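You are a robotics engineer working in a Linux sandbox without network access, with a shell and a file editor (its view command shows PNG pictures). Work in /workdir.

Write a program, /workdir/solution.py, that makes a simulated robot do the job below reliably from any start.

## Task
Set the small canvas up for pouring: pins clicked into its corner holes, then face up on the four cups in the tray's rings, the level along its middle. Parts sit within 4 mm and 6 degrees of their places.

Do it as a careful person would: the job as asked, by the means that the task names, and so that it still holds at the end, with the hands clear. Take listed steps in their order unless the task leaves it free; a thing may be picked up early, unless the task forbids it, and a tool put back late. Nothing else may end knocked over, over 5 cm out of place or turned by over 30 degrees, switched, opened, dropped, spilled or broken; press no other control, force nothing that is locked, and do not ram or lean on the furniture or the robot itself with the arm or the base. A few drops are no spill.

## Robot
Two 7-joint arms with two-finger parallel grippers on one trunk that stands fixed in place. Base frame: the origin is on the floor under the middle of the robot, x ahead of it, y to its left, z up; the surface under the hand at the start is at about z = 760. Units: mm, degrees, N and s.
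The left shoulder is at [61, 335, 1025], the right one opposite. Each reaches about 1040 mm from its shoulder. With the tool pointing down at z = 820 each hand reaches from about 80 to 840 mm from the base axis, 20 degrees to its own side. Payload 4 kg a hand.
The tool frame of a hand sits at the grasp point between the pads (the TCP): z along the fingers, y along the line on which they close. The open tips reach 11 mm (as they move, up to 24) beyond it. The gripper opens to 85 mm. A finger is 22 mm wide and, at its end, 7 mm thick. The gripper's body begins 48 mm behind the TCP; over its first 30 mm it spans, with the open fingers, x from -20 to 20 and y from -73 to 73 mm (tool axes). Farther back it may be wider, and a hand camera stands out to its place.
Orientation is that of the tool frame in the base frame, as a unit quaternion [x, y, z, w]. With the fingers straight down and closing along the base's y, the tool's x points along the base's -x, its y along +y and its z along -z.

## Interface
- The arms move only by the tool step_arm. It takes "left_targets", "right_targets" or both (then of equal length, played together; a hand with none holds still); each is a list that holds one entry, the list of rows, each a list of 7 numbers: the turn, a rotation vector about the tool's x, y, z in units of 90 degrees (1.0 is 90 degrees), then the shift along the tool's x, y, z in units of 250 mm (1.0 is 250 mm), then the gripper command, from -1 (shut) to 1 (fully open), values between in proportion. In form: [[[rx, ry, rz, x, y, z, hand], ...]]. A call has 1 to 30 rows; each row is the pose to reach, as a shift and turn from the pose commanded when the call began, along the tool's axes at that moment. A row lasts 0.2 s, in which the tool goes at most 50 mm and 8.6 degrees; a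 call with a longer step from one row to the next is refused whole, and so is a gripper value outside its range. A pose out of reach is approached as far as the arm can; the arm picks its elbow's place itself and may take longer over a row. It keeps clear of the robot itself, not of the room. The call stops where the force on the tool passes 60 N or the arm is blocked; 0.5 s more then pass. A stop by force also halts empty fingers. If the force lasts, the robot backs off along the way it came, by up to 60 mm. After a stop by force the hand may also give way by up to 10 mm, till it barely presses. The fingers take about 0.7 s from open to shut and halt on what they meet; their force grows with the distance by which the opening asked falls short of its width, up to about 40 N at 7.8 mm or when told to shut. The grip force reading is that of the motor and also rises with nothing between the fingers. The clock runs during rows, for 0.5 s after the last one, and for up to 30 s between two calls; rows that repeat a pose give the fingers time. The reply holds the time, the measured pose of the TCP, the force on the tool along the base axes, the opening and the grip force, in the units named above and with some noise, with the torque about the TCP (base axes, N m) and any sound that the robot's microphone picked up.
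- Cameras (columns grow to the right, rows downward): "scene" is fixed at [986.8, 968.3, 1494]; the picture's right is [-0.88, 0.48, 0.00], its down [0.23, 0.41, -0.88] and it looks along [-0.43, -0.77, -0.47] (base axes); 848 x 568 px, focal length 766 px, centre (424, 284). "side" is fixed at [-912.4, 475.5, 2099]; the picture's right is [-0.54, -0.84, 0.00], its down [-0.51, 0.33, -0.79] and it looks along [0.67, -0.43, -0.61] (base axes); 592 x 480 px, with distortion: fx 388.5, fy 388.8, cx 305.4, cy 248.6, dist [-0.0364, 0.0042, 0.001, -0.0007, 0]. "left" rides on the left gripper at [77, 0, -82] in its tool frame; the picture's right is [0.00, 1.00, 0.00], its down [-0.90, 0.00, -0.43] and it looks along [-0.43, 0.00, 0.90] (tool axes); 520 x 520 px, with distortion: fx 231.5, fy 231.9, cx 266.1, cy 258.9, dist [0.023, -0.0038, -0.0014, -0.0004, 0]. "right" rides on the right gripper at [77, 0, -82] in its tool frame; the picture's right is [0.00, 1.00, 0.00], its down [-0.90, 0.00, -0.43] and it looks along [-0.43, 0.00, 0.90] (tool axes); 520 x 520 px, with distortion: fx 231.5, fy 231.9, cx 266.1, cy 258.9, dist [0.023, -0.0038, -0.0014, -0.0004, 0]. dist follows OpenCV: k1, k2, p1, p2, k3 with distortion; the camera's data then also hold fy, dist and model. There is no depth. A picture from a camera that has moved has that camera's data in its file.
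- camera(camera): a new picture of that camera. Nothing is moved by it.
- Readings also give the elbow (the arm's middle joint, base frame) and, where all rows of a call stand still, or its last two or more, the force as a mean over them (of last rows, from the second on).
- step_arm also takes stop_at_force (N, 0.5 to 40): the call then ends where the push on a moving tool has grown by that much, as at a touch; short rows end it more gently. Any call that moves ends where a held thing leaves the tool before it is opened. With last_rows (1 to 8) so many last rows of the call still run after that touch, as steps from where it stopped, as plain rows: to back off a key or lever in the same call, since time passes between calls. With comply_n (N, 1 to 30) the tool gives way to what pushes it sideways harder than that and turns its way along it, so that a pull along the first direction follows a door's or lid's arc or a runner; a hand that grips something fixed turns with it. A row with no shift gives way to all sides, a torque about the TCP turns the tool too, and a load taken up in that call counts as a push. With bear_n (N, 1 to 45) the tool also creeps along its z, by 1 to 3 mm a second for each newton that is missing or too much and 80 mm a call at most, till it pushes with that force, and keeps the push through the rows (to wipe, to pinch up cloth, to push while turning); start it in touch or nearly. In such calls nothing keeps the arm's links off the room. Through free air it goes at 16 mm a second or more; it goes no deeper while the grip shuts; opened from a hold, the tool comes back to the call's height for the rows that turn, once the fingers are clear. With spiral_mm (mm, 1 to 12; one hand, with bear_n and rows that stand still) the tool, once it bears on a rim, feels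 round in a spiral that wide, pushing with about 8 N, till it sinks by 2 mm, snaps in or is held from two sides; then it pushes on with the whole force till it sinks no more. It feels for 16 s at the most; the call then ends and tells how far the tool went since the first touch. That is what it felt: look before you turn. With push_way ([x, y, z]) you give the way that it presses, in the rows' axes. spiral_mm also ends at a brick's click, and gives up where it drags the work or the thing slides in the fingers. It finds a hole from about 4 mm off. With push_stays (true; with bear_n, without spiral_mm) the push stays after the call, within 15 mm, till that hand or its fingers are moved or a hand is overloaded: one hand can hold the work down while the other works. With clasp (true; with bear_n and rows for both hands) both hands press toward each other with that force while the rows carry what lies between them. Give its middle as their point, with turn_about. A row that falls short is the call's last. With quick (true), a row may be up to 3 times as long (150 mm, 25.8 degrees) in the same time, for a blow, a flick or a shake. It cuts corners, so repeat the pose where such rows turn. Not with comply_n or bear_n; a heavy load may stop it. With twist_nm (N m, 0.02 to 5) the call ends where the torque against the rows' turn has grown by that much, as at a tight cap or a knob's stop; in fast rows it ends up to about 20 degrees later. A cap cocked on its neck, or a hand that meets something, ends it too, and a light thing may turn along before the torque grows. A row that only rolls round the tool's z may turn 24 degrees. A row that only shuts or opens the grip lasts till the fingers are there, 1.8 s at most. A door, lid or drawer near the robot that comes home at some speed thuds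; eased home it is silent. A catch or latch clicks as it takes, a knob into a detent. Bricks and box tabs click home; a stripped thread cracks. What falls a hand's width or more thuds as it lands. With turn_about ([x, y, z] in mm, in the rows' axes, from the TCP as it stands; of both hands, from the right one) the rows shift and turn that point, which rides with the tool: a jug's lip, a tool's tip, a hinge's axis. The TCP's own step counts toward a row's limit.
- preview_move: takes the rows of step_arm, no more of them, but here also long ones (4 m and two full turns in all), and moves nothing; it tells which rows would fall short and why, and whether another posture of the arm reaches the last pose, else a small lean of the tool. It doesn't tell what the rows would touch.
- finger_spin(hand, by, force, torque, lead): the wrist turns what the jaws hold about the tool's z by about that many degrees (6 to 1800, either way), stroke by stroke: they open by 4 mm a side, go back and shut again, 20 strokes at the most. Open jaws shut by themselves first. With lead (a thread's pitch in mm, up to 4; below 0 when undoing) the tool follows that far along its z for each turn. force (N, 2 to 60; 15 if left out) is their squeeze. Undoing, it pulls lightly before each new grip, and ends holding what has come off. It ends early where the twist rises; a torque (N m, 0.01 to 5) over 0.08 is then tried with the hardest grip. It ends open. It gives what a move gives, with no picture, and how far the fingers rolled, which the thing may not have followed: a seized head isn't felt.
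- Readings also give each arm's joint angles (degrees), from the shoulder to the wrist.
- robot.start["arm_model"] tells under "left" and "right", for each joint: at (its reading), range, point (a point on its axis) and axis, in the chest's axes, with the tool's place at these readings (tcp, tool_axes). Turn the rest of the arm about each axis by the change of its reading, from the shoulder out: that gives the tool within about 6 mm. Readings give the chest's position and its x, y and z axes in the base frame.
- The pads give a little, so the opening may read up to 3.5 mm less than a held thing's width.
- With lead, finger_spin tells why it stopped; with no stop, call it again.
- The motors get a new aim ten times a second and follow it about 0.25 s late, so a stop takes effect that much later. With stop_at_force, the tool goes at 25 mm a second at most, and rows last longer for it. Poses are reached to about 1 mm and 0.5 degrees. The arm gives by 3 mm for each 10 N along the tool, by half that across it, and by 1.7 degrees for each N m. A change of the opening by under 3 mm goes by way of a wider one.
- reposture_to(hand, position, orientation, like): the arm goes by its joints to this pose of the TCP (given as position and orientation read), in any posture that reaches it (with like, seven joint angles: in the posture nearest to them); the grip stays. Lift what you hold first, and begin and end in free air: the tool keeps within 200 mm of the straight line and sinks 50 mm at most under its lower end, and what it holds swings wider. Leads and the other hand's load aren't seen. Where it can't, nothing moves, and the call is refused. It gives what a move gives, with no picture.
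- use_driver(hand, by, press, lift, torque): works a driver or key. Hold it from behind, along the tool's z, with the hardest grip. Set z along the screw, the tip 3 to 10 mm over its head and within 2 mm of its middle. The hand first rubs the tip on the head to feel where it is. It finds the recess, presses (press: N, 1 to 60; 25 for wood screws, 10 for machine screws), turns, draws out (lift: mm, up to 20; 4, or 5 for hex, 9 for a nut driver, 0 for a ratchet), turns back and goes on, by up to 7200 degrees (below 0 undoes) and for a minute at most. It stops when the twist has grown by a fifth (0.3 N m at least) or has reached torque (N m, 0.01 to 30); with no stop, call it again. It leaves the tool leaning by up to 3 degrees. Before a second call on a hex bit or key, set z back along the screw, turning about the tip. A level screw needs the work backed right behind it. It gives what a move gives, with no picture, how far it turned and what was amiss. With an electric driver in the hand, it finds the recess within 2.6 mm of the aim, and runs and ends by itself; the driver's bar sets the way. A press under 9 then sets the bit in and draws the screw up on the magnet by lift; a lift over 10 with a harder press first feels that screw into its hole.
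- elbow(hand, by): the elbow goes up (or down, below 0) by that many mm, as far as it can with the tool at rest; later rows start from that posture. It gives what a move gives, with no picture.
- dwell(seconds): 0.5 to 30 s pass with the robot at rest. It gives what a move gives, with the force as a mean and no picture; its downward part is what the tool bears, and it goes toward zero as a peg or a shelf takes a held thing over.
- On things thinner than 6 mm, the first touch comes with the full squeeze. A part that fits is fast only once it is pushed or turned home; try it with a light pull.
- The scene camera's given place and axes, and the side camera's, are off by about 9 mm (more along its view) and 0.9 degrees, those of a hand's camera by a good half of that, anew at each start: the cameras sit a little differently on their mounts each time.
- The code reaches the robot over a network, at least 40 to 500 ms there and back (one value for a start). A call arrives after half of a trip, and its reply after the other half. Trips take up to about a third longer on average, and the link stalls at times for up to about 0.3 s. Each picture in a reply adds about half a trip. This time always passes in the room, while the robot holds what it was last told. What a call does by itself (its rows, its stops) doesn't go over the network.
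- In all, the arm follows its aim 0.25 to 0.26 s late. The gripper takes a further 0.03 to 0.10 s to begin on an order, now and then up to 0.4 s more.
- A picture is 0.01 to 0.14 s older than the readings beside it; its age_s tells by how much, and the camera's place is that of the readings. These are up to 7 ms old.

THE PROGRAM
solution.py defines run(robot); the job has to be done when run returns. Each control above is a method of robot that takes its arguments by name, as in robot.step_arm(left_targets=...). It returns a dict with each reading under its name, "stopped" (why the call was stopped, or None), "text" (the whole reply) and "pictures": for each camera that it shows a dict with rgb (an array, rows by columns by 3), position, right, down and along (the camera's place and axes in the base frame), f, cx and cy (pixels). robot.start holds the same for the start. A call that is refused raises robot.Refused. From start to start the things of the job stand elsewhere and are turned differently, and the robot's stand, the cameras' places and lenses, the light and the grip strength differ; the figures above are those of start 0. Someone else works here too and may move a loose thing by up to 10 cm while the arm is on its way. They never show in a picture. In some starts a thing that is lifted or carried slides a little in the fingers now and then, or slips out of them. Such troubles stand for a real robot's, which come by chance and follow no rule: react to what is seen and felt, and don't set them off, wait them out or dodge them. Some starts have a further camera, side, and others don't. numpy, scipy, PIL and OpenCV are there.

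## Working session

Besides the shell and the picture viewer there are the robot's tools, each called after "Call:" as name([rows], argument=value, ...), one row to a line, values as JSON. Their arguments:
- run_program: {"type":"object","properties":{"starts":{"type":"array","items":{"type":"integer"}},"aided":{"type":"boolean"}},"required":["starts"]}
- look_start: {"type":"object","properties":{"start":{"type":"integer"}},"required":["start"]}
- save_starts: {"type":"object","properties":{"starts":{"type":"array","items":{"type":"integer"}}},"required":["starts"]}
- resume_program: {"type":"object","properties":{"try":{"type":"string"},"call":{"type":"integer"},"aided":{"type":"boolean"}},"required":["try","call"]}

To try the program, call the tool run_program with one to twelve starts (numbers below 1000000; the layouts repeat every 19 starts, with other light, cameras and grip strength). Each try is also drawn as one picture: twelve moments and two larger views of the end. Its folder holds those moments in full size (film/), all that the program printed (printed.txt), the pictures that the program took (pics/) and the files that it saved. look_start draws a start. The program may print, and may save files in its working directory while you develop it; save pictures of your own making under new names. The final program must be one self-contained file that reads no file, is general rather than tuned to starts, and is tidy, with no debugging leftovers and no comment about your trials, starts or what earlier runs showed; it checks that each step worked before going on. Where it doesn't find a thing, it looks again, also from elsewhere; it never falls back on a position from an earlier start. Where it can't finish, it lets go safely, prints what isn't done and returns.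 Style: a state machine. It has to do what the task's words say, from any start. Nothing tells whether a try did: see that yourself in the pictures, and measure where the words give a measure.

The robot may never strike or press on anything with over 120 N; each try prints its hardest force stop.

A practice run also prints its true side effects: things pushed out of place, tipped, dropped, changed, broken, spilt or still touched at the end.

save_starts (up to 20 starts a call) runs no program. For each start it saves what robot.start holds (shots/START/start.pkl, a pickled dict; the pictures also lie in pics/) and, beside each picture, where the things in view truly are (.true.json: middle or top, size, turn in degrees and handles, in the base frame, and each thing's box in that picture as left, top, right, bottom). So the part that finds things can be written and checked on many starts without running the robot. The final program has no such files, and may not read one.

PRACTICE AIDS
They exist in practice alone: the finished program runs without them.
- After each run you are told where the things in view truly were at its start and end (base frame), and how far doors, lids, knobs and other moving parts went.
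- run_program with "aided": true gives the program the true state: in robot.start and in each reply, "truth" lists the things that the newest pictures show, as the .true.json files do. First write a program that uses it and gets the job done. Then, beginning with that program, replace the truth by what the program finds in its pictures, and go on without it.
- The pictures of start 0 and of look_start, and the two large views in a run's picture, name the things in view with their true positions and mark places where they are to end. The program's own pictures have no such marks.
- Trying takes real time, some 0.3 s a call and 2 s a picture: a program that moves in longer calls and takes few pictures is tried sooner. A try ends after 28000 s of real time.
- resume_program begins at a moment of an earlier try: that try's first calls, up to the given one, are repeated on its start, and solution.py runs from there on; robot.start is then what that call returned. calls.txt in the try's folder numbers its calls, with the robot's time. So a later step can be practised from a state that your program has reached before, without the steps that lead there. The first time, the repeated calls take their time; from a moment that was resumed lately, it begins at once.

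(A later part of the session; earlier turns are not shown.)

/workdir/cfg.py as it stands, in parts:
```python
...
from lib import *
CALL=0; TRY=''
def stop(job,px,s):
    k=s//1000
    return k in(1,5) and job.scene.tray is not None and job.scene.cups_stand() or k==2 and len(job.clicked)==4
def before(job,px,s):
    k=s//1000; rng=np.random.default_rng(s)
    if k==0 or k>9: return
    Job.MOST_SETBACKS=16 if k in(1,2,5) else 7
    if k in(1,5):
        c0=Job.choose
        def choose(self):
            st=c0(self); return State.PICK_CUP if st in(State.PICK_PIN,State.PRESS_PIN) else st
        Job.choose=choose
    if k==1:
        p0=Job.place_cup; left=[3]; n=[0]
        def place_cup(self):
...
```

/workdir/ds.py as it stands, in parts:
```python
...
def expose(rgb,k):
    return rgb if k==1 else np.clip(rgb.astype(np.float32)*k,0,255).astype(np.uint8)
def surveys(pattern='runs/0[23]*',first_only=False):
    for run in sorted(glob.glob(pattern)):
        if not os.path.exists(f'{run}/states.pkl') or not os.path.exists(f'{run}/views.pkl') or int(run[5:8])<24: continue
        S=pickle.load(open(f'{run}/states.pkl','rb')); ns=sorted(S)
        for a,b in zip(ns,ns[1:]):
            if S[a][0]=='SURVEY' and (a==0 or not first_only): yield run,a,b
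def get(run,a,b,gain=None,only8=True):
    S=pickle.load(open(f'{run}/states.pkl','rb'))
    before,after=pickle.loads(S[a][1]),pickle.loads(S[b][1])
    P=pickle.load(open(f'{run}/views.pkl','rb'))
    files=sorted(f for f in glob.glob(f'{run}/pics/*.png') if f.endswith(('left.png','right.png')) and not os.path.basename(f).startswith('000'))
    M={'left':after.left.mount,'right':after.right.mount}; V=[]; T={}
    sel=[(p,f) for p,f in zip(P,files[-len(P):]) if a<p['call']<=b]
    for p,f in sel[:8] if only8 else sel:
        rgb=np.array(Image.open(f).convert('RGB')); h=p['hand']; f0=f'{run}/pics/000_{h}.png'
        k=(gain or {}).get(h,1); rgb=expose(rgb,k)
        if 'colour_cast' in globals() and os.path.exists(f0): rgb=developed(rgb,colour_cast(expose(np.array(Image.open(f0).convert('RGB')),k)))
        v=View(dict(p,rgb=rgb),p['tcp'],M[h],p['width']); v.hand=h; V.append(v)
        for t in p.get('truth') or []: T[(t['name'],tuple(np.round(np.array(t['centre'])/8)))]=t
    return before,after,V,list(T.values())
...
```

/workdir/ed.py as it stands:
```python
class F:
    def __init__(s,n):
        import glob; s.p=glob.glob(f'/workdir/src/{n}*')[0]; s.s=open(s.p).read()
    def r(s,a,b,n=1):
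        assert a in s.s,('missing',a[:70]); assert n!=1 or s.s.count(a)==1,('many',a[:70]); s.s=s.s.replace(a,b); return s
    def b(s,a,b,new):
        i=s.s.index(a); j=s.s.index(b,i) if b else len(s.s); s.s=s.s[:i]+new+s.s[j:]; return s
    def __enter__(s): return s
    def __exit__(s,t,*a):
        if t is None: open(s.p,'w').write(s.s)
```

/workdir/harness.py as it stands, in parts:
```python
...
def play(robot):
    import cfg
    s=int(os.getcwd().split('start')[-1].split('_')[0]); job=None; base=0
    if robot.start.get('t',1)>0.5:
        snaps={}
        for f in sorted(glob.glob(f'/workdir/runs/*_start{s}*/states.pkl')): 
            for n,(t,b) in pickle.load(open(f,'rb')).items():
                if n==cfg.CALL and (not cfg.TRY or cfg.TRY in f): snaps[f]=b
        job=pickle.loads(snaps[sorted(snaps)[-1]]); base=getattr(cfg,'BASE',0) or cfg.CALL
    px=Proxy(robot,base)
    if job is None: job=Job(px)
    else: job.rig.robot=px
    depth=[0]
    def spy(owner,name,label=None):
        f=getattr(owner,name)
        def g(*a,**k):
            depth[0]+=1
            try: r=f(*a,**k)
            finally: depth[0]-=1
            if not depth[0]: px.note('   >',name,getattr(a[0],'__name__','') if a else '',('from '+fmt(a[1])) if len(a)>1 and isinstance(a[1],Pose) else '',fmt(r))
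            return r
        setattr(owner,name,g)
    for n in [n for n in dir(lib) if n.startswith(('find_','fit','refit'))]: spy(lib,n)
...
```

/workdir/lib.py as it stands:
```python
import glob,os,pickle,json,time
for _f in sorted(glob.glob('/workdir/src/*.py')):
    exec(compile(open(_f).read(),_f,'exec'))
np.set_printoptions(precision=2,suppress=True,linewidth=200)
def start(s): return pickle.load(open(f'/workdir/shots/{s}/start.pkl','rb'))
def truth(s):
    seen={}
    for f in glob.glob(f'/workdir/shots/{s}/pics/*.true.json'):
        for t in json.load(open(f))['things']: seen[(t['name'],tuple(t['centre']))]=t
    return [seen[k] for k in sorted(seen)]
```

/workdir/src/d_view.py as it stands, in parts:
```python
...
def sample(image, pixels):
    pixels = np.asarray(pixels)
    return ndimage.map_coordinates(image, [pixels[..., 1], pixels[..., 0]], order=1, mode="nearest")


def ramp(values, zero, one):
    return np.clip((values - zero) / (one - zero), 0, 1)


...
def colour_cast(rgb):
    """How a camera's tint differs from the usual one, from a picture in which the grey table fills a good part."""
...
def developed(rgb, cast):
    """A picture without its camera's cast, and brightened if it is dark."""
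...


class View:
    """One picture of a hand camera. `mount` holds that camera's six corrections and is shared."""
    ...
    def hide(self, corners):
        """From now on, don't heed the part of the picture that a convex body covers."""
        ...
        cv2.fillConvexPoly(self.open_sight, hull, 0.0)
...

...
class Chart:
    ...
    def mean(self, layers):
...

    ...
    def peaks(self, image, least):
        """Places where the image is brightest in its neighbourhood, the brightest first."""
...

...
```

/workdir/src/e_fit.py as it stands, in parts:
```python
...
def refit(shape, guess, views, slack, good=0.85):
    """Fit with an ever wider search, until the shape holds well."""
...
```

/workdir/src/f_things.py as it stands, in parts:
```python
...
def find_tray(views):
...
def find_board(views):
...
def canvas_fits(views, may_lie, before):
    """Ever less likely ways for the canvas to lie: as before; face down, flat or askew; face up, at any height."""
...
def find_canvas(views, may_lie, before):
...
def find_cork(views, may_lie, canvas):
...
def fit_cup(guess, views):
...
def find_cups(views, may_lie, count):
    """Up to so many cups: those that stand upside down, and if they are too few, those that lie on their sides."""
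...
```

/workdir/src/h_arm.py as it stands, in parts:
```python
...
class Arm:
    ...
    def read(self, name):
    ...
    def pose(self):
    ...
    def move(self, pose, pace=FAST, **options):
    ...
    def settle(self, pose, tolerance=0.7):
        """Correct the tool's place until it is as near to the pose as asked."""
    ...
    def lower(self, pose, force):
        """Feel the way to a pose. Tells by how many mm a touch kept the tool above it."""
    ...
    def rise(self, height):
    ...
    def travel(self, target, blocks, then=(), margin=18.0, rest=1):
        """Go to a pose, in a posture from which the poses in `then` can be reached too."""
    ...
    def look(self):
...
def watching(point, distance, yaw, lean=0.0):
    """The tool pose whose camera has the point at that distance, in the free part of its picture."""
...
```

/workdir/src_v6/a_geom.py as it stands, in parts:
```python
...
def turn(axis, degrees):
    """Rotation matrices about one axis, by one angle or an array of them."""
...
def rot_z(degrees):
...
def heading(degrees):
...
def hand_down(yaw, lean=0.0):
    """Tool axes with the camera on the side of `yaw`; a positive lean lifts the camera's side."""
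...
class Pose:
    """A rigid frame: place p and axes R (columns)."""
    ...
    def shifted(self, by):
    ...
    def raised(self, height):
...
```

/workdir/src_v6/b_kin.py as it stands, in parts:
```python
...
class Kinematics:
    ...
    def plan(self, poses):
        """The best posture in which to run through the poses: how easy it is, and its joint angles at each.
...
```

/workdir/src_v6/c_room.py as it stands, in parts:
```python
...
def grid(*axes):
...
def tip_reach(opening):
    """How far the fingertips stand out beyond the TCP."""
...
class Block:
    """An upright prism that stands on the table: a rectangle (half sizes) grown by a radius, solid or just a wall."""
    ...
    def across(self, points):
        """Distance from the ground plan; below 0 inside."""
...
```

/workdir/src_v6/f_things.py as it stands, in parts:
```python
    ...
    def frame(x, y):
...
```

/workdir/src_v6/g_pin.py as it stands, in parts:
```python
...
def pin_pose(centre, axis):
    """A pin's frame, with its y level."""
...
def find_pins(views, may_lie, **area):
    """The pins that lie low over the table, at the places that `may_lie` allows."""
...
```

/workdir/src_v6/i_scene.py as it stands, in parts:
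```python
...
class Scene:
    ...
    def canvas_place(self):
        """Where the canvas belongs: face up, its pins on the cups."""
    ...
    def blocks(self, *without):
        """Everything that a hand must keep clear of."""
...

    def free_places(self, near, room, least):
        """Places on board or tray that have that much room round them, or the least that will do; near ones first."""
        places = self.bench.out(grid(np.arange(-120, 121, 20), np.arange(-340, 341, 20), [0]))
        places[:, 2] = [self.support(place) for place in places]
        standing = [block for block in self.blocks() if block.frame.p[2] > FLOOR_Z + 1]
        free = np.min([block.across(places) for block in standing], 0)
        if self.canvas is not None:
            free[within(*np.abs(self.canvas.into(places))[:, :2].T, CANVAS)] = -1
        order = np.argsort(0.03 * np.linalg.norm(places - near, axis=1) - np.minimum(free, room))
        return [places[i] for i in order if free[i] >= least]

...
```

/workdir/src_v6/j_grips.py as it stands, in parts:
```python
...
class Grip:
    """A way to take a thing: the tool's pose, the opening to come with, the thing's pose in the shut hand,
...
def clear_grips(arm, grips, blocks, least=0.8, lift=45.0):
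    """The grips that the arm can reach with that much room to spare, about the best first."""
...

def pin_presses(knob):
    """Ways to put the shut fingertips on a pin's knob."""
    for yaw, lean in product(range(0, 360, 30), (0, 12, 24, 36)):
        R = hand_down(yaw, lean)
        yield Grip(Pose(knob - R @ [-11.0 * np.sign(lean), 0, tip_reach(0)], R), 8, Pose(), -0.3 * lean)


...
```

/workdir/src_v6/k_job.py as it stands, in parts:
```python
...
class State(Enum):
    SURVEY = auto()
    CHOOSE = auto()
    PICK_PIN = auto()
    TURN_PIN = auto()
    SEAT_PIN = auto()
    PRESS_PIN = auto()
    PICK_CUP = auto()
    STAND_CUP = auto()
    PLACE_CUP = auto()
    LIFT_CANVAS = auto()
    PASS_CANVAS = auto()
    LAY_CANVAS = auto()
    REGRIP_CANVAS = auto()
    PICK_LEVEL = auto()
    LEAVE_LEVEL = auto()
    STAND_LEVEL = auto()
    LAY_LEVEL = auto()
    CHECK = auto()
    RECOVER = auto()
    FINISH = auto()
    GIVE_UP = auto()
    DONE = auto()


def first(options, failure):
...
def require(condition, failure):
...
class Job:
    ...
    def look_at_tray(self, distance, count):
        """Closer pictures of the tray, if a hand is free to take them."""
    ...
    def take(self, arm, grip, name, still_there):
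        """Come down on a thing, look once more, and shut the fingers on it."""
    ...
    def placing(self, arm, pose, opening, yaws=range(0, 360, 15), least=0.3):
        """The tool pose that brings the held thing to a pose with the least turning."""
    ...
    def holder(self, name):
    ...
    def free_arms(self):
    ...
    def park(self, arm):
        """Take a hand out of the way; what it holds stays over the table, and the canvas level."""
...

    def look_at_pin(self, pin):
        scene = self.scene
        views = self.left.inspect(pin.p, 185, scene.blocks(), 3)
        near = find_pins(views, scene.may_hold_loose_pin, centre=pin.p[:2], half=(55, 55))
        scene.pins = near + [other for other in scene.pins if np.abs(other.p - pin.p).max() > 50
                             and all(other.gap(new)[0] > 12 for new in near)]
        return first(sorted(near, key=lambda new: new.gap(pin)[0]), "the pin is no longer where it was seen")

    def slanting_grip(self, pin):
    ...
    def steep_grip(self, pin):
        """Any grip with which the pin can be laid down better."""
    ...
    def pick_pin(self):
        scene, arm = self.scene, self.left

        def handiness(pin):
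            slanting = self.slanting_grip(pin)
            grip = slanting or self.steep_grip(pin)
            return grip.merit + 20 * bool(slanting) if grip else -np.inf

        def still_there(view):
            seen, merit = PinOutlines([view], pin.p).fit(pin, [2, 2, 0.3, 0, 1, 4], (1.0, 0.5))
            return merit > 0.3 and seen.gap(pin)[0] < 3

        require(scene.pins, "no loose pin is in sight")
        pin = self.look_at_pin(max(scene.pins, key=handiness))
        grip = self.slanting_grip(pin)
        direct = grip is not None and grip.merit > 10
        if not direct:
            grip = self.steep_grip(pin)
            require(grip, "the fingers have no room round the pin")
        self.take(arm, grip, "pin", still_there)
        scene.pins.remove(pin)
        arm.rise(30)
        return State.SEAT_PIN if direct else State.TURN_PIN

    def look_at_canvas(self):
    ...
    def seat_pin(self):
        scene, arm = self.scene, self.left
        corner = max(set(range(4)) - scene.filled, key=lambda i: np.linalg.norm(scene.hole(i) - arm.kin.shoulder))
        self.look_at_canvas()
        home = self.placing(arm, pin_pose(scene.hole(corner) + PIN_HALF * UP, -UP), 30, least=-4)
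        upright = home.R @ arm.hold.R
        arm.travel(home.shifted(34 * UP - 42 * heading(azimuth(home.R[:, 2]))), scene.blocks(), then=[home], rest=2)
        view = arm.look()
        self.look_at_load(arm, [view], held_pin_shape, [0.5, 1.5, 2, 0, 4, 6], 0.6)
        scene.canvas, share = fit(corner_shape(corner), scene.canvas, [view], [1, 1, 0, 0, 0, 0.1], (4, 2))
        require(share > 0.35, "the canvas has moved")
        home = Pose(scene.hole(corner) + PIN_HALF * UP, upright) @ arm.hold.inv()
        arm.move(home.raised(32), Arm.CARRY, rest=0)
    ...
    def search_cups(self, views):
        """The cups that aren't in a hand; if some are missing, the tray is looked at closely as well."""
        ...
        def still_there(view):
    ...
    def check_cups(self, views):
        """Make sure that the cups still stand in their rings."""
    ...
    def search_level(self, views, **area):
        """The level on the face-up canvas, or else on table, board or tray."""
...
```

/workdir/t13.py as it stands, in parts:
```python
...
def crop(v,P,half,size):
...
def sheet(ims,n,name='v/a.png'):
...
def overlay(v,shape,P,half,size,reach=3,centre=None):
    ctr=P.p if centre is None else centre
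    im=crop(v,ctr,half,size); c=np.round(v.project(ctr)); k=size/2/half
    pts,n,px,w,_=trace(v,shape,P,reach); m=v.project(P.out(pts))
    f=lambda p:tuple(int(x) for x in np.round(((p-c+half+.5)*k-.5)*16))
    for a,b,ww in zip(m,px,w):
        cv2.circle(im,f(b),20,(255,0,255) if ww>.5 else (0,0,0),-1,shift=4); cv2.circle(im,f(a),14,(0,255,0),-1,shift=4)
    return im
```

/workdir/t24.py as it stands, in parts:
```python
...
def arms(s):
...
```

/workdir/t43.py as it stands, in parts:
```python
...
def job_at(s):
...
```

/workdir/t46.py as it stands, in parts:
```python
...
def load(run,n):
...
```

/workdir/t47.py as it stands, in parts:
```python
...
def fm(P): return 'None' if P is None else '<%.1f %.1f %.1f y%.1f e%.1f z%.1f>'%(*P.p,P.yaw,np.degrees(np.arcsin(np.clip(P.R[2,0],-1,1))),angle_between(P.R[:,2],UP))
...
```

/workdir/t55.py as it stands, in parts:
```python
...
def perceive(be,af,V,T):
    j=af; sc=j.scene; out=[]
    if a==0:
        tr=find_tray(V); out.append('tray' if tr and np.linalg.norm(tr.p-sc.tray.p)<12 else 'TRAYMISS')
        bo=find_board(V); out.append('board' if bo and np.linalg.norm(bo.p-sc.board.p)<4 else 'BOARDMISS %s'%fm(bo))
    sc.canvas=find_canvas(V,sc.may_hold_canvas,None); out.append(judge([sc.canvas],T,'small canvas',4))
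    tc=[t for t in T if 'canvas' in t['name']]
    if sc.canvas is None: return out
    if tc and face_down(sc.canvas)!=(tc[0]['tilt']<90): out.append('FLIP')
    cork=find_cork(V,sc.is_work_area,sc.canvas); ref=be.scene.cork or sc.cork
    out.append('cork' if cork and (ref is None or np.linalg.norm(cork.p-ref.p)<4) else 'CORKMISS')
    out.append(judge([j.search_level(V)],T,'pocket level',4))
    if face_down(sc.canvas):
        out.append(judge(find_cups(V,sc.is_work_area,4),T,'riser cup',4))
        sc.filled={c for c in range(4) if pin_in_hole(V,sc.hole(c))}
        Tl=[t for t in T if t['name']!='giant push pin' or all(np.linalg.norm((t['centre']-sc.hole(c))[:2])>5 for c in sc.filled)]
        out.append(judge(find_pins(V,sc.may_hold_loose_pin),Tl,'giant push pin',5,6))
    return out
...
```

```bash
cd /workdir && python - <<'E'
s=open('ds.py').read()
s=s.replace("colour_cast(expose(np.array(Image.open(f0).convert('RGB')),k)))","cast_of(f0,k))").replace("def surveys(","@lru_cache(None)\ndef cast_of(f0,k): return colour_cast(expose(np.array(Image.open(f0).convert('RGB')),k))\ndef surveys(")
open('ds.py','w').write(s)
s=open('t55.py').read()
s=s.replace("'giant push pin',5,6)","'giant push pin',9,0)")
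open('t55.py','w').write(s)
E
cat > t56.py <<'E'
from ds import *
import cProfile,pstats
ims=[]
for run in('024_start5002','025_start4012'):
    r,a,b=next(x for x in surveys('runs/'+run,True))
    be,af,V,T=get(r,a,b,{'left':1.6}); sc=af.scene
    print([t['centre'] for t in T if 'canvas' in t['name']])
    for p,s in canvas_fits(V,sc.may_hold_canvas,None): print(fm(p),round(s,2))
    print(fm(sc.canvas),fit(canvas_back_shape,sc.canvas,V,[8, 8, 0.3, 0.3, 0.3, 4])[1])
    ims+=[overlay(v,canvas_back_shape,sc.canvas,110,260) for v in V[:4]]
r,a,b=next(x for x in surveys('runs/024_start1005',True))
be,af,V,T=get(r,a,b,{'right':1.6}); sc=af.scene
ims+=[cv2.resize(v.rgb,(260,260)) for v in V[4:]]
pr=cProfile.Profile(); pr.enable()
print([fm(c) for c in find_cups(V,sc.is_work_area,4)],[t['centre'] for t in T if 'riser' in t['name']])
find_canvas(V,sc.may_hold_canvas,None); find_board(V); find_tray(V); af.search_level(V); find_pins(V,sc.may_hold_loose_pin); find_cork(V,sc.is_work_area,sc.canvas)
pr.disable(); st=pstats.Stats(pr); 
for (f,l,n),v in sorted(st.stats.items(),key=lambda kv:-kv[1][3])[:22]: print(n,v[0],round(v[3],1),end='; ')
sheet(ims,4)
E
timeout 570 python t56.py
```

```text
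[[704.0, 358.0, 777.0]]
<705.4 357.3 776.6 y11.8 e-0.1 z0.2> 0.44
<709.9 342.7 764.2 y12.2 e0.1 z2.8> 0.37
<703.7 305.9 812.2 y94.2 e-3.9 z8.8> 0.21
<688.2 -59.1 850.4 y0.2 e0.5 z179.5> 0.3
<724.9 285.3 817.8 y92.1 e12.1 z166.4> 0.24
<685.6 252.3 853.6 y-1.9 e10.5 z168.7> 0.32
<704.8 357.8 777.0 y12.1 e-0.0 z0.1> 0.4351223253419061
[[670.0, 326.0, 777.0]]
<671.0 325.6 776.8 y92.4 e-0.1 z0.2> 0.51
<670.9 326.3 775.8 y92.4 e-0.3 z0.3> 0.5
<689.6 250.7 838.2 y91.0 e8.2 z8.5> 0.24
<679.9 5.8 852.3 y92.1 e4.5 z174.7> 0.22
<683.2 256.1 823.5 y91.9 e-3.6 z176.2> 0.29
<685.6 313.0 834.8 y91.3 e4.3 z166.6> 0.37
<669.6 325.9 776.9 y92.6 e0.1 z0.2> 0.5090113089132456
['<521.2 -161.8 794.0 y0.0 e0.8 z1.2>', '<701.7 -230.5 793.2 y0.0 e0.9 z1.1>', '<777.9 439.1 794.5 y-0.0 e-73.3 z106.7>', '<673.0 7.6 772.3 y-179.8 e-76.7 z103.3>'] [[521.0, -162.0, 793.0], [535.0, -308.0, 790.0], [703.0, -230.0, 793.0], [632.0, -319.0, 785.0]]
fit 203 44.7; find_cups 1 43.0; <built-in method builtins.sorted> 4781 40.8; keep 2 40.8; fit_tipped 14 31.4; robust_solve 809 29.8; misses 17339 25.3; <lambda> 17136 25.2; <built-in method builtins.max> 3907 25.1; project 91113 25.1; best_of 43 25.0; <genexpr> 126 23.6; refit 21 18.5; fit_cup 20 17.1; trace 3602 15.6; <genexpr> 10 9.3; eye 94966 8.0; nudged 117222 7.8; search_level 1 4.6; find_level 1 4.6; match 5 4.4; tipped_cup_shape 2258 3.8; 
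```

View /workdir/v/a.png

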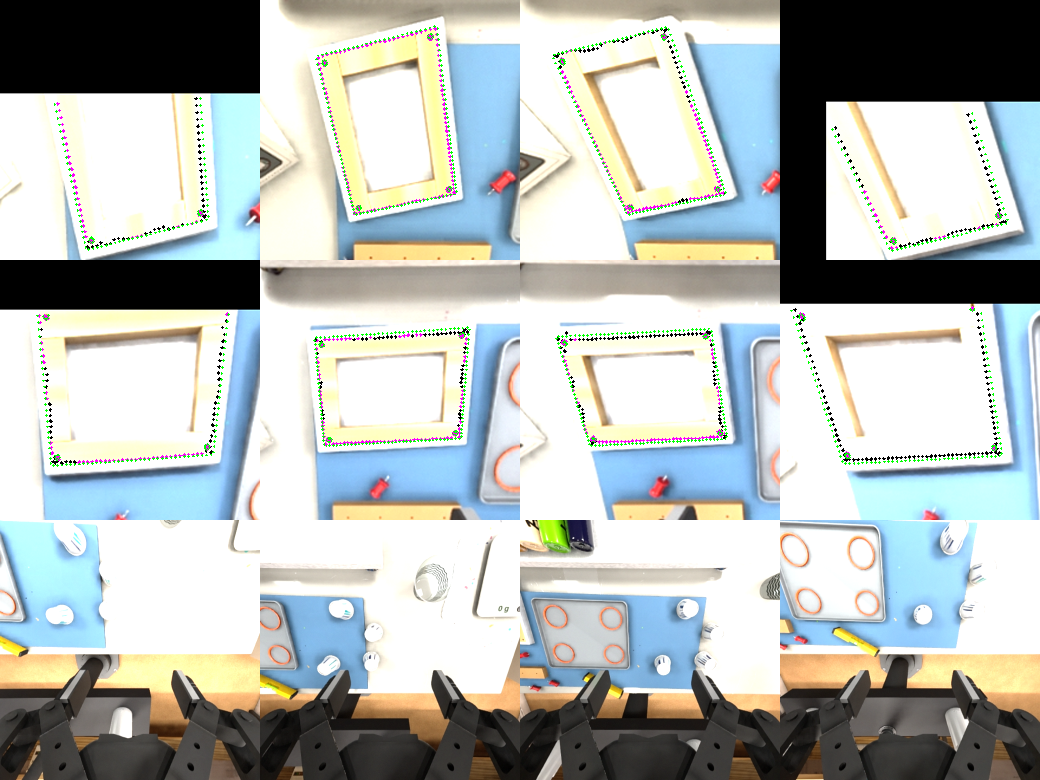

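```bash
cd /workdir && cp src_v6/e_fit.py src/e_fit.py && sed -i 's/pts,n,px,w,_=trace/pts,n,px,w=trace/' t13.py && python - <<'E'
from ed import F
with F('d') as f:
    f.r('''GLARE = 249                                            # what is brighter in all colours shows no detail
''','')
    f.r("(pixels.max(1) < GLARE)","(pixels.max(1) < 250)")
    f.r('''"""One picture of a hand camera. `mount` holds that camera's six corrections and is shared."""

    def __init__(self, picture, tcp, mount, opening):
        self.rgb = np.asarray(picture["rgb"])
''','''"""One picture of a hand camera. `mount` holds that camera's six corrections and is shared.

    A `dazzled` camera is so overexposed that it can't tell pale things from a pale ground.
    """

    def __init__(self, picture, tcp, mount, opening, dazzled=False):
        self.rgb, self.dazzled = np.asarray(picture["rgb"]), dazzled
''')
with F('e') as f:
    f.r('''        found.append((points, normals, pixels + shift[:, None] * normals, ramp(peaks[index, best], 3, 12)))
''','''        weights = ramp(peaks[index, best], 3, 12)
        lost = view.dazzled & (weights < 0.6) & (sample(view.tone("white"), pixels) > 230)
        found.append([part[~lost] for part in (points, normals, pixels + shift[:, None] * normals, weights)])
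''')
    f.r('''"""Look up to `reach` pixels across each edge. Gives the points, normals, pixels found and their weights."""''',
        '''"""Look up to `reach` pixels across each edge. Gives the points, normals, pixels found and their weights.

    What is lost in the glare of a dazzled camera is left out.
    """''')
with F('h') as f:
    f.r('''        self.mount, self.cast = np.zeros(6), colour_cast(start["pictures"][side]["rgb"])
''','''        rgb = start["pictures"][side]["rgb"]
        self.mount, self.cast, self.dazzled = np.zeros(6), colour_cast(rgb), bool(np.mean(rgb) > 146)
''')
    f.r('''        return View(dict(picture, rgb=developed(picture["rgb"], self.cast)), self.pose.p, self.mount, self.width)''',
        '''        picture = dict(picture, rgb=developed(picture["rgb"], self.cast))
        return View(picture, self.pose.p, self.mount, self.width, self.dazzled)''')
E
cat > t57.py <<'E'
from t43 import *
for s in range(0,19,3):
    j=job_at(s); out=[]
    for arm in j.arms:
        for x,y,lean,roll in((480,-130,5,0),(560,-130,8,0),(630,-130,8,0),(480,-200,5,15),(600,-170,8,15),(630,-170,8,20)):
            out.append(min(arm.kin.plan([Pose(np.array([x,y*arm.sign,1060])+35*heading(a),turn([1,0,0],-roll*arm.sign)@hand_down(0,lean))])[0] for a in range(0,360,45)))
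    print(s,np.round(out))
print(arm.kin.upper,arm.kin.fore,arm.kin.hand_length,arm.kin.shoulder,(turn([1,0,0],-15*arm.sign)@hand_down(0,0))[:,2])
E
timeout 300 python t57.py
```

```text
0 [ 12. -inf -inf  25. -inf -inf  12. -inf -inf  25. -inf -inf]
3 [ 12. -inf -inf  25. -inf -inf  12. -inf -inf  25. -inf -inf]
6 [ 12. -inf -inf  25. -inf -inf  12. -inf -inf  25. -inf -inf]
9 [ 12. -inf -inf  25. -inf -inf  12. -inf -inf  25. -inf -inf]
12 [ 12. -inf -inf  25. -inf -inf  12. -inf -inf  25. -inf -inf]
15 [ 12. -inf -inf  25. -inf -inf  13. -inf -inf  25. -inf -inf]
18 [ 12. -inf -inf  25. -inf -inf  12. -inf -inf  25. -inf -inf]
420.73662735733774 314.3588285454766 309.50031818948014 [  60. -330.    0.] [ 0.    0.26 -0.97]
```

```bash
cd /workdir && python - <<'E'
from ed import F
with F('k') as f:
    f.r('''                            views[-1].hide((holder.pose @ holder.hold).out(LOADS[holder.held]))
                self.park(arm)
        return views
''','''                            views[-1].hide((holder.pose @ holder.hold).out(LOADS[holder.held]))
                if self.other(arm).dazzled and not arm.held and not scene.hovering:
                    views += arm.inspect([600, -250 * arm.sign, BOARD_Z] + shift, 370, scene.blocks(), 4, spin=0.2)
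                self.park(arm)
        return views

    def inspect(self, arm, point, distance, count=2):
        """Close pictures from a hand; if its camera is dazzled, the other hand stands in where it can."""
        other = self.other(arm)
        if arm.dazzled and not other.held:
            self.park(arm)
            with suppress(Setback):
                return other.inspect(point, distance, self.scene.blocks(), count)
        self.park(other)
        return arm.inspect(point, distance, self.scene.blocks(), count)
''')
    f.r('''        require(scene.board, "the board isn't in sight")
        if self.holder("canvas"):
            views += self.look_at_tray(280, 2)
        else:
            scene.canvas = find_canvas(views, scene.may_hold_canvas, scene.canvas)
''','''        require(scene.board, "the board isn't in sight")
        if self.holder("canvas"):
            views += self.look_at_tray(280, 2)
        else:
            scene.canvas = find_canvas(clearest(views), scene.may_hold_canvas, scene.canvas)
''')
    f.r('''            scene.cups = self.search_cups(views)''','''            scene.cups = self.search_cups(clearest(views))''')
    f.r('''        require(still_there(arm.look()), f"the {name} has moved")''','''        require(arm.dazzled or still_there(arm.look()), f"the {name} has moved")''')
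    f.r('''        return [arm for arm in (self.right, self.left) if not arm.held]''','''        return sorted((arm for arm in (self.right, self.left) if not arm.held), key=lambda arm: arm.dazzled)''')
    f.r('''"""Measure how far the held thing has slid between the pads. Tells whether it was seen well enough."""''',
        '''"""Measure how far the held thing has slid between the pads. Tells whether it is still about there."""''')
    f.r('''            arm.hold = arm.pose.inv() @ thing
        return share > good''','''            arm.hold = arm.pose.inv() @ thing
        return share > good or views[0].dazzled''')
    f.r('''        arms = self.free_arms()
        self.park(self.other(arms[0]))
        cup, share = fit_cup(seen, arms[0].inspect(seen.p, 205, scene.blocks()))
''','''        arms = [arm for arm in (self.right, self.left) if not arm.held]
        cup, share = fit_cup(seen, self.inspect(arms[0], seen.p, 205))
''')
    f.r('''        cup, share = fit_cup(place, arm.inspect(place.p, 205, scene.blocks() + [Block(place.p, 0, [0, 0], 830, 30)]))
        require(share > 0.55, "the cup doesn't stand where it was put")
        scene.cups.append(cup)
''','''        scene.cups.append(place)
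        scene.cups[-1], share = fit_cup(place, self.inspect(arm, place.p, 205))
        require(share > 0.55, "the cup doesn't stand where it was put")
''')
    f.r('''        self.park(self.other(arm))
        self.check_cups(arm.inspect(scene.tray.p, 290, scene.blocks()))
''','''        self.check_cups(self.inspect(arm, scene.tray.p, 290))
        self.park(self.other(arm))
''')
    f.r('''        scene, arm = self.scene, self.left
        self.park(self.other(arm))
        views = arm.inspect(scene.canvas_place().p, 260, scene.blocks(), 3)
''','''        scene = self.scene
        views = self.inspect(self.left, scene.canvas_place().p, 260, 3)
''')
    f.r('''        self.park(self.right)
        canvas, share = refit(canvas_face_shape, scene.canvas, self.left.inspect(scene.canvas.p, 270, scene.blocks(), 3),
                              [4, 4, 3, 3, 3, 3])
''','''        views = self.inspect(self.left, scene.canvas.p, 270, 3)
        canvas, share = refit(canvas_face_shape, scene.canvas, views, [4, 4, 3, 3, 3, 3])
''')
    f.r('''        self.park(self.other(arms[0]))
        views = arms[0].inspect(scene.level.p, 215, scene.blocks())
''','''        views = self.inspect(arms[0], scene.level.p, 215)
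''')
    f.r('''        return [view for arm in self.free_arms()[:1] for view in arm.inspect(scene.tray.p, distance, blocks, count)]''',
        '''        arm = min(self.free_arms(), key=lambda arm: arm.dazzled, default=None)
        return arm.inspect(scene.tray.p, distance, blocks, count) if arm else []''')
    f.r('''        return sorted((arm for arm in (self.right, self.left) if not arm.held), key=lambda arm: arm.dazzled)''','''        return [arm for arm in (self.right, self.left) if not arm.held]''')
    f.r('''        arms = [arm for arm in (self.right, self.left) if not arm.held]
        cup, share''','''        arms = self.free_arms()
        cup, share''')
with F('d') as f:
    f.r('''class Chart:''','''def clearest(views):
    return [view for view in views if not view.dazzled] or views


class Chart:''')
E
grep -n "look_at_tray" src/*.py; python - <<'E'
from t43 import *
j=job_at(0)
for arm in j.arms:
  for p,d in(([600,-250*arm.sign,768],370),([520,-330*arm.sign,793],205),([700,-330*arm.sign,793],205),([700,-200*arm.sign,793],205),([620,-100*arm.sign,855],260)):
    print(arm.side,p,[(yaw,lean) for yaw in range(-180,180,20) for lean in(-25,-12,0,12,25) if arm.kin.plan([watching(np.array(p),d,yaw,lean)])[0]>0].__len__())
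E
```

```text
src/k_job.py:95:    def look_at_tray(self, distance, count):
src/k_job.py:109:            views += self.look_at_tray(280, 2)
src/k_job.py:451:            cups = find_cups(views + self.look_at_tray(300, 3), scene.is_work_area, count)
left [600, -250, 768] 13
left [520, -330, 793] 14
left [700, -330, 793] 2
left [700, -200, 793] 8
left [620, -100, 855] 21
right [600, 250, 768] 13
right [520, 330, 793] 14
right [700, 330, 793] 2
right [700, 200, 793] 8
right [620, 100, 855] 21
```

```bash
cd /workdir && python - <<'E'
from ed import F
with F('k') as f:
    f.r('''        arm = min(self.free_arms(), key=lambda arm: arm.dazzled, default=None)
        return arm.inspect(scene.tray.p, distance, blocks, count) if arm else []''','''        for arm in sorted(self.free_arms(), key=lambda arm: arm.dazzled):
            views = arm.inspect(scene.tray.p, distance, blocks, count)
            self.park(arm)
            return views
        return []''')
E
cat ev.py | head -40; for r in 2000 2005 2008; do echo == $r; python ev.py 031_start$r | head -12 | cut -c1-260; done
```

```text
"""events of runs: setbacks with the calls before, and true moves of things around them"""
import sys,glob,pickle,re,numpy as np
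for d in sorted(glob.glob(f'/workdir/runs/{sys.argv[1]}*')):
    L=open(d+'/log.txt').read().split('\n'); V=pickle.load(open(d+'/views.pkl','rb')); n=0
    for i,l in enumerate(L):
        m=re.match(r'(\d+) ',l)
        if m: n=int(m[1])
        if l.startswith('!!') and 'set up' not in l:
            print(d[14:],n,l[3:70])
            for x in [x for x in L[max(0,i-8):i] if 'camera' not in x and not x.startswith('==')][-2:]: print('     ',re.sub(r' +',' ',re.sub(r'\[[-\d ]+\] ?(?=\d|$| )','',x))[:150])
            def known(vs):
                out=[]
                for v in vs:
                    for t in v['truth'] or []:
                        if t['name'].split()[-1] in('pin','cup','canvas','level','tray') and not any(np.linalg.norm(np.subtract(t['centre'],o['centre']))<3 and t['name']==o['name'] for o in out): out.append(t)
                return out
            before=known([v for v in V if v['call']<n-(3 if 'moved' in l or 'longer' in l else 0)-4*('longer' in l)]); after=known([v for v in V if v['call']>n][:8])
            print('      new:',[(t['name'].split()[-1],[int(c) for c in t['centre']],t['tilt']) for t in after if not any(np.linalg.norm(np.subtract(t['centre'],o['centre']))<3 for o in before)])
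== 2000
031_start2000 66 SEAT_PIN: the pin has slipped out of the left hand
      65 step l 24 t173 [654.5 377.2 930.6] yaw-20 z0 F [-0.1 0.1 0.2] w 0.0 27.7 {'heard': 'thud'}
      66 step l 3 t175 [654.5 377.2 930.6] yaw-20 z0 F [0.2 0.1 0.2] w 0.0 27.8 
      new: [('pin', [858, 449, 769], 91)]
031_start2000 136 TURN_PIN: the pin has slipped out of the left hand
      135 step l 21 t324 [635.6 90.4 840. ] yaw48 z7 F [-0. -0.1 -0.1] w 0.1 27.8 
      136 step l 3 t326 [635.5 90.4 839.9] yaw48 z7 F [-0.2 -0.2 -0.2] w 0.1 28.0 
      new: [('pin', [602, 155, 781], 91)]
031_start2000 198 SEAT_PIN: the pin has slipped out of the left hand
      197 step l 21 t465 [661.5 324.6 927.5] yaw40 z0 F [ 0.1 0.1 -0.1] w 0.1 27.2 
      198 step l 3 t466 [661.5 324.5 927.6] yaw40 z0 F [ 0. -0.4 0.1] w 0.1 27.5 
      new: [('pin', [662, 224, 777], 91)]
== 2005
031_start2005 94 SEAT_PIN: the pin has slipped out of the left hand
      93 step l 22 t220 [631.5 208.6 929. ] yaw40 z0 F [-0.1 0.2 0. ] w 0.0 18.0 {'heard': 'thud'}
      94 step l 3 t222 [631.5 208.6 928.9] yaw40 z0 F [0.1 0.2 0.1] w 0.0 18.2 
      new: [('pin', [634, 205, 790], 131)]
031_start2005 175 SEAT_PIN: the pin has slipped out of the left hand
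      174 step l 16 t416 [624.3 222.3 930.4] yaw20 z0 F [ 0. 0.1 -0.1] w 0.0 17.6 
      175 step l 3 t418 [624.3 222.3 930.4] yaw20 z0 F [ 0.3 0.2 -0. ] w 0.0 17.5 
      new: [('pin', [601, 139, 777], 91), ('cup', [760, -675, 816], 0)]
031_start2005 238 SEAT_PIN: the pin has slipped out of the left hand
      237 step l 24 t572 [719.4 254. 847.8] yaw45 z45 F [-0.2 -0.1 0. ] w 0.0 17.1 
      238 step l 3 t573 [719.4 254. 847.8] yaw45 z45 F [-0. 0.1 0. ] w 0.0 18.1 
      new: [('pin', [715, 270, 783], 51)]
== 2008
031_start2008 72 SEAT_PIN: the pin has slipped out of the left hand
      71 step l 21 t182 [775.2 188.5 846.3] yaw45 z45 F [ 0. 0.1 -0.1] w 0.0 27.9 
      72 step l 3 t183 [775.2 188.5 846.3] yaw45 z45 F [0.2 0.2 0.3] w 0.0 27.9 
      new: [('pin', [683, 163, 780], 91)]
031_start2008 150 SEAT_PIN: the pin has slipped out of the left hand
      149 step l 22 t365 [668.7 194. 931.5] yaw-0 z0 F [-0. 0.1 0.2] w 0.0 27.9 
      150 step l 3 t366 [668.7 194. 931.5] yaw-0 z0 F [0.1 0.1 0.2] w 0.0 27.2 
      new: [('pin', [601, 106, 777], 91), ('cup', [810, -675, 816], 0)]
031_start2008 227 PICK_PIN: the fingers have no room round the pin
      226 step l 14 t543 [561.3 235.2 894.2] yaw40 z25 F [0.3 0.2 0. ] w 30.1 0.1 
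       > find_pins [<569.1 240.3 776.7 y-108.0 e0.9 z0.9>]
      new: []
```

```bash
cd /workdir && grep -n "find_pins\|!!\|==" runs/031_start2008/log.txt | sed -n 1,60p | cut -c1-230 | grep -v RECOVER | tail -32; cat > t58.py <<'E'
from t47 import *
ims=[]
for run,a,b,P in(('031_start2008',222,228,[569,240,777]),('031_start2005',262,300,[720,265,780])):
    j=load(run,sorted(pickle.load(open(f'runs/{run}/states.pkl','rb')))[3]); V=views(run,j,a,b); print([v for v in range(len(V))])
    ims+=[crop(v,P,110,340) for v in V[:3]]
sheet(ims,3)
E
python t58.py; awk '/^== 2[3-9][0-9]|^== 3[0-9][0-9]/{p=1} p' runs/031_start2005/log.txt | grep "find_pins\|!!\|==\|stop\|touch" | cut -c1-200 | head -24
```

```text
248:== 172 PICK_PIN real 811
255:   > find_pins   [<606.3 107.3 776.7 y-163.7 e0.9 z0.9>]
266:== 187 TURN_PIN real 889
275:== 193 CHOOSE real 900
276:== 193 PICK_PIN real 900
283:   > find_pins   [<613.0 -98.4 780.7 y-89.7 e0.9 z0.9>]
294:== 208 SEAT_PIN real 958
314:== 221 CHOOSE real 980
315:== 221 PICK_PIN real 980
322:   > find_pins   [<569.1 240.3 776.7 y-108.0 e0.9 z0.9>]
323:!! PICK_PIN: the fingers have no room round the pin
328:== 230 SURVEY real 1049
358:   > find_pins   [<570.2 241.1 776.7 y-107.5 e0.9 z0.9> <768.0 222.4 780.7 y-44.9 e0.9 z0.9>]
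359:== 249 CHOOSE real 1106
360:== 249 PICK_PIN real 1106
367:   > find_pins   [<767.6 223.3 780.7 y134.7 e0.9 z0.9>]
376:== 262 TURN_PIN real 1144
385:== 268 CHOOSE real 1160
386:== 268 PICK_PIN real 1160
393:   > find_pins   [<613.6 -99.4 780.7 y-90.4 e0.9 z0.9>]
402:== 281 SEAT_PIN real 1196
418:!! SEAT_PIN: the pin has slipped out of the left hand
423:== 292 SURVEY real 1213
454:   > find_pins   [<570.3 240.6 776.7 y-106.3 e0.9 z0.9> <699.2 216.8 780.6 y62.7 e0.9 z0.9>]
455:== 312 CHOOSE real 1256
456:== 312 PICK_PIN real 1256
463:   > find_pins   [<698.2 218.1 780.6 y62.7 e0.9 z0.9>]
464:!! PICK_PIN: the fingers have no room round the pin
469:== 321 SURVEY real 1296
500:   > find_pins   [<570.3 241.2 776.7 y-106.6 e0.9 z0.9> <699.5 218.2 778.9 y61.0 e5.8 z5.8>]
501:== 341 CHOOSE real 1340
502:== 341 PICK_PIN real 1340
[0, 1, 2]
[0, 1, 2, 3, 4, 5, 6, 7, 8, 9, 10]
== 232 SEAT_PIN real 823
!! SEAT_PIN: the pin has slipped out of the left hand
== 238 RECOVER real 838
== 241 SURVEY real 840
   > find_pins   [<724.6 269.4 778.1 y133.2 e-6.6 z6.6> <595.6 142.5 776.6 y-35.5 e0.9 z0.9>]
== 261 CHOOSE real 936
== 261 PICK_PIN real 936
   > find_pins   [<595.8 142.3 776.7 y-35.0 e0.9 z0.9>]
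== 276 TURN_PIN real 994
== 282 CHOOSE real 1009
== 282 PICK_PIN real 1009
   > find_pins   [<553.9 117.1 776.7 y-135.3 e0.9 z0.9>]
== 296 SEAT_PIN real 1052
== 312 CHOOSE real 1077
== 312 PRESS_PIN real 1077
== 322 CHOOSE real 1092
== 322 PICK_PIN real 1092
   > find_pins   [<736.0 268.8 780.7 y-92.7 e0.9 z0.9> <718.3 274.1 785.1 y54.5 e22.0 z22.0>]
!! PICK_PIN: the fingers missed the pin
== 336 RECOVER real 1129
== 339 SURVEY real 1132
   > find_pins   [<726.9 270.8 792.1 y166.0 e-58.0 z58.0>]
== 358 CHOOSE real 1201
== 358 PICK_PIN real 1201
```

View /workdir/v/a.png

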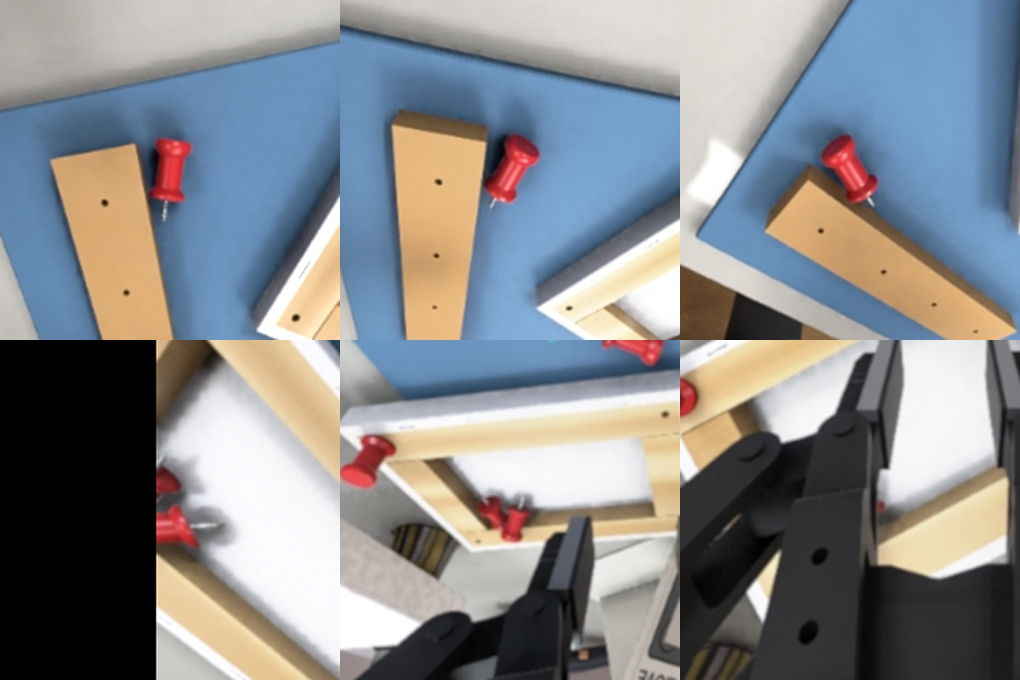

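```bash
cd /workdir && python - <<'E'
from ed import F
with F('i') as f:
    f.r('''    def free_places(self, near, room, least):''','''    def room_round(self, places, *without):
        """How far it is from each place to the nearest thing that stands up, seen from above."""
        return np.min([block.across(places) for block in self.blocks(*without) if block.frame.p[2] > FLOOR_Z + 1], 0)

    def free_places(self, near, room, least):''')
    f.r('''        standing = [block for block in self.blocks() if block.frame.p[2] > FLOOR_Z + 1]
        free = np.min([block.across(places) for block in standing], 0)
''','''        free = self.room_round(places)
''')
with F('j') as f:
    f.r('''def pin_presses(knob):''','''def pin_touches(pin):
    """Ways to rest one fingertip on a pin's knob and the other on its flange."""
    top = Pose(pin.p + (PIN_RADIUS + 9 * abs(pin.R[2, 0])) * UP, rot_z(pin.yaw))
    for yaw, aside, lean in product((90, -90), (0, 3, -3), (0, 10, -10, 20, -20)):
        R = turn([0, 1, 0], lean) @ hand_down(yaw)
        tips = np.array([0.5, aside, 15 * abs(np.sin(np.radians(lean)))])
        yield Grip(top @ Pose(tips - tip_reach(16) * R[:, 2], R), 16, Pose(), -abs(aside) - abs(lean))


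def pin_presses(knob):''')
with F('k') as f:
    f.r('''    TURN_PIN = auto()
''','''    FREE_PIN = auto()
    TURN_PIN = auto()
''')
    f.r('''        if not direct:
            grip = self.steep_grip(pin)
            require(grip, "the fingers have no room round the pin")
        self.take(arm, grip, "pin", still_there)
        scene.pins.remove(pin)
        arm.rise(30)
        return State.SEAT_PIN if direct else State.TURN_PIN
''','''        if direct:
            self.look_at_canvas()
        else:
            grip = self.steep_grip(pin)
        if grip is None:
            return State.FREE_PIN
        self.take(arm, grip, "pin", still_there)
        scene.pins.remove(pin)
        arm.rise(30)
        return State.SEAT_PIN if direct else State.TURN_PIN

    def free_pin(self):
        """Roll the pin just looked at, which leaves the fingers no room, out into the open under their tips."""
        scene, arm, pin = self.scene, self.left, self.scene.pins[0]
        body, ways = pin.out(grid([-9, 0, 9, 18], [0], [0])), heading(np.arange(0, 360, 15.0))
        way = max(ways, key=lambda way: sum(scene.room_round(body + by * way, pin).min() for by in (3, 8, 16)))
        touch = first(clear_grips(arm, pin_touches(pin), scene.blocks(pin), -1.5), "the fingers can't get at the pin")
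        arm.opening = touch.opening
        arm.travel(touch.tool.raised(15), scene.blocks(), then=[touch.tool])
        arm.settle(touch.tool.raised(5), 1.0)
        arm.lower(touch.tool.raised(-5), 1.5)
        arm.move(arm.pose.shifted(22 * way), (3.0, 3.0), bear_n=3)
        arm.rise(30)
        return State.PICK_PIN
''')
    f.r('''        scene.pins = near + [other for other in scene.pins if np.abs(other.p - pin.p).max() > 50
                             and all(other.gap(new)[0] > 12 for new in near)]
        return first(sorted(near, key=lambda new: new.gap(pin)[0]), "the pin is no longer where it was seen")
''','''        near.sort(key=lambda new: new.gap(pin)[0])
        scene.pins = near + [other for other in scene.pins if np.abs(other.p - pin.p).max() > 50
                             and all(other.gap(new)[0] > 12 for new in near)]
        return first(near, "the pin is no longer where it was seen")
''')
    f.r('''    def look_at_pin(self, pin):
''','''    def look_at_pin(self, pin):
        """Measure a pin from close by; it becomes the first of the scene's pins."""
''')
    f.r('''        self.look_at_canvas()
        home = self.placing(arm, pin_pose(''','''        home = self.placing(arm, pin_pose(''')
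s=open('harness.py').read()
s=s.replace("    else: job.rig.robot=px\n","    else:\n        job.rig.robot=px\n        for a in job.arms: a.__dict__.setdefault('cast',np.ones(3)); a.__dict__.setdefault('dazzled',False)\n")
open('harness.py','w').write(s)
s=open('cfg.py').read()
s=s.replace("CALL=0; TRY=''","CALL=221; TRY='031'; NOINJECT=True").replace("    if k==0 or k>9: return\n","    if k==0 or k>9 or NOINJECT: return\n")
s=s.replace("    k=s//1000\n    return k in(1,5)","    k=s//1000\n    if CALL and px.n>CALL+STEPS: return True\n    if NOINJECT and not CALL: return False\n    return k in(1,5)").replace("NOINJECT=True","NOINJECT=True; STEPS=45")
open('cfg.py','w').write(s)
E
grep -n "State\b.*pickle\|_value_" harness.py; python - <<'E'
from t46 import *
j=load('031_start2008',221); print(j.state)
E
cat dev_stub.py; cp dev_stub.py solution.py
```

```text
State.PICK_PIN
import sys; sys.path.insert(0,'/workdir')
import harness
def run(robot): harness.play(robot)
```

```bash
cd /workdir && python - <<'E'
s=open('harness.py').read()
s=s.replace("snaps[f]=b","snaps[f]=(t,b)").replace("job=pickle.loads(snaps[sorted(snaps)[-1]]);","t,b=snaps[sorted(snaps)[-1]]; job=pickle.loads(b); job.state=State[t];")
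open('harness.py','w').write(s)
E
python -c "import harness"
```

```text
(no output)
```

Call:
resume_program(try="031_start2008", call=221, aided=true)

```text
start 2008: the program ran to its end; ended at 648 s after 48 calls; force stops 0; side effects: none; picture: runs/035_start2008/film.png
truly, at the start (base frame, mm): drip tray middle [670.0, -100.0, 776.0], turned -90.0 degrees; riser cup middle [474.0, -343.0, 793.0], turned -99.0 degrees; riser cup middle [624.0, -502.0, 790.0], turned 137.0 degrees; riser cup middle [795.0, -297.0, 793.0], turned 17.0 degrees; riser cup middle [728.0, -474.0, 793.0], turned 91.0 degrees; small canvas middle [720.0, 193.0, 777.0], turned -123.0 degrees; pocket level middle [478.0, -221.0, 783.0], turned 84.0 degrees; giant push pin middle [442.0, -24.0, 769.0], turned -21.0 degrees; giant push pin middle [567.0, 235.0, 777.0], turned 162.0 degrees; giant push pin middle [499.0, -51.0, 777.0], turned 117.0 degrees; giant push pin middle [466.0, 95.0, 773.0], turned -67.0 degrees; cork block middle [535.0, 160.0, 776.0], turned -90.0 degrees; blue work board middle [635.0, -100.0, 764.0], turned -90.0 degrees
truly, at the end (base frame, mm): drip tray middle [670.0, -100.0, 776.0], turned -90.0 degrees; riser cup middle [474.0, -343.0, 793.0], turned -99.0 degrees; riser cup middle [624.0, -502.0, 790.0], turned 137.0 degrees; riser cup middle [795.0, -297.0, 793.0], turned 17.0 degrees; riser cup middle [728.0, -474.0, 793.0], turned 91.0 degrees; small canvas middle [721.0, 192.0, 777.0], turned -123.0 degrees; pocket level middle [478.0, -221.0, 783.0], turned 84.0 degrees; giant push pin middle [818.0, 231.0, 793.0], turned -63.0 degrees; giant push pin middle [568.0, 236.0, 777.0], turned 163.0 degrees;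 giant push pin middle [709.0, 236.0, 780.0], turned 148.0 degrees; giant push pin middle [717.0, 296.0, 793.0], turned 127.0 degrees; stand cup middle [888.0, 323.0, 786.0], turned -80.0 degrees; cork block middle [535.0, 160.0, 776.0], turned -90.0 degrees; pour stand leaflet middle [637.0, 568.0, 893.0], turned -57.0 degrees; teal paint bottle middle [924.0, -8.0, 870.0], turned -91.0 degrees; gold paint bottle middle [923.0, -53.0, 870.0], turned -91.0 degrees
truly, parts that move: teal paint bottle nozzle turns from 0 (shut) to 180 (open) degrees: 0 at the start, 0 to 0 on the way, 0 at the end
calls 269 setbacks 2 real 144
```

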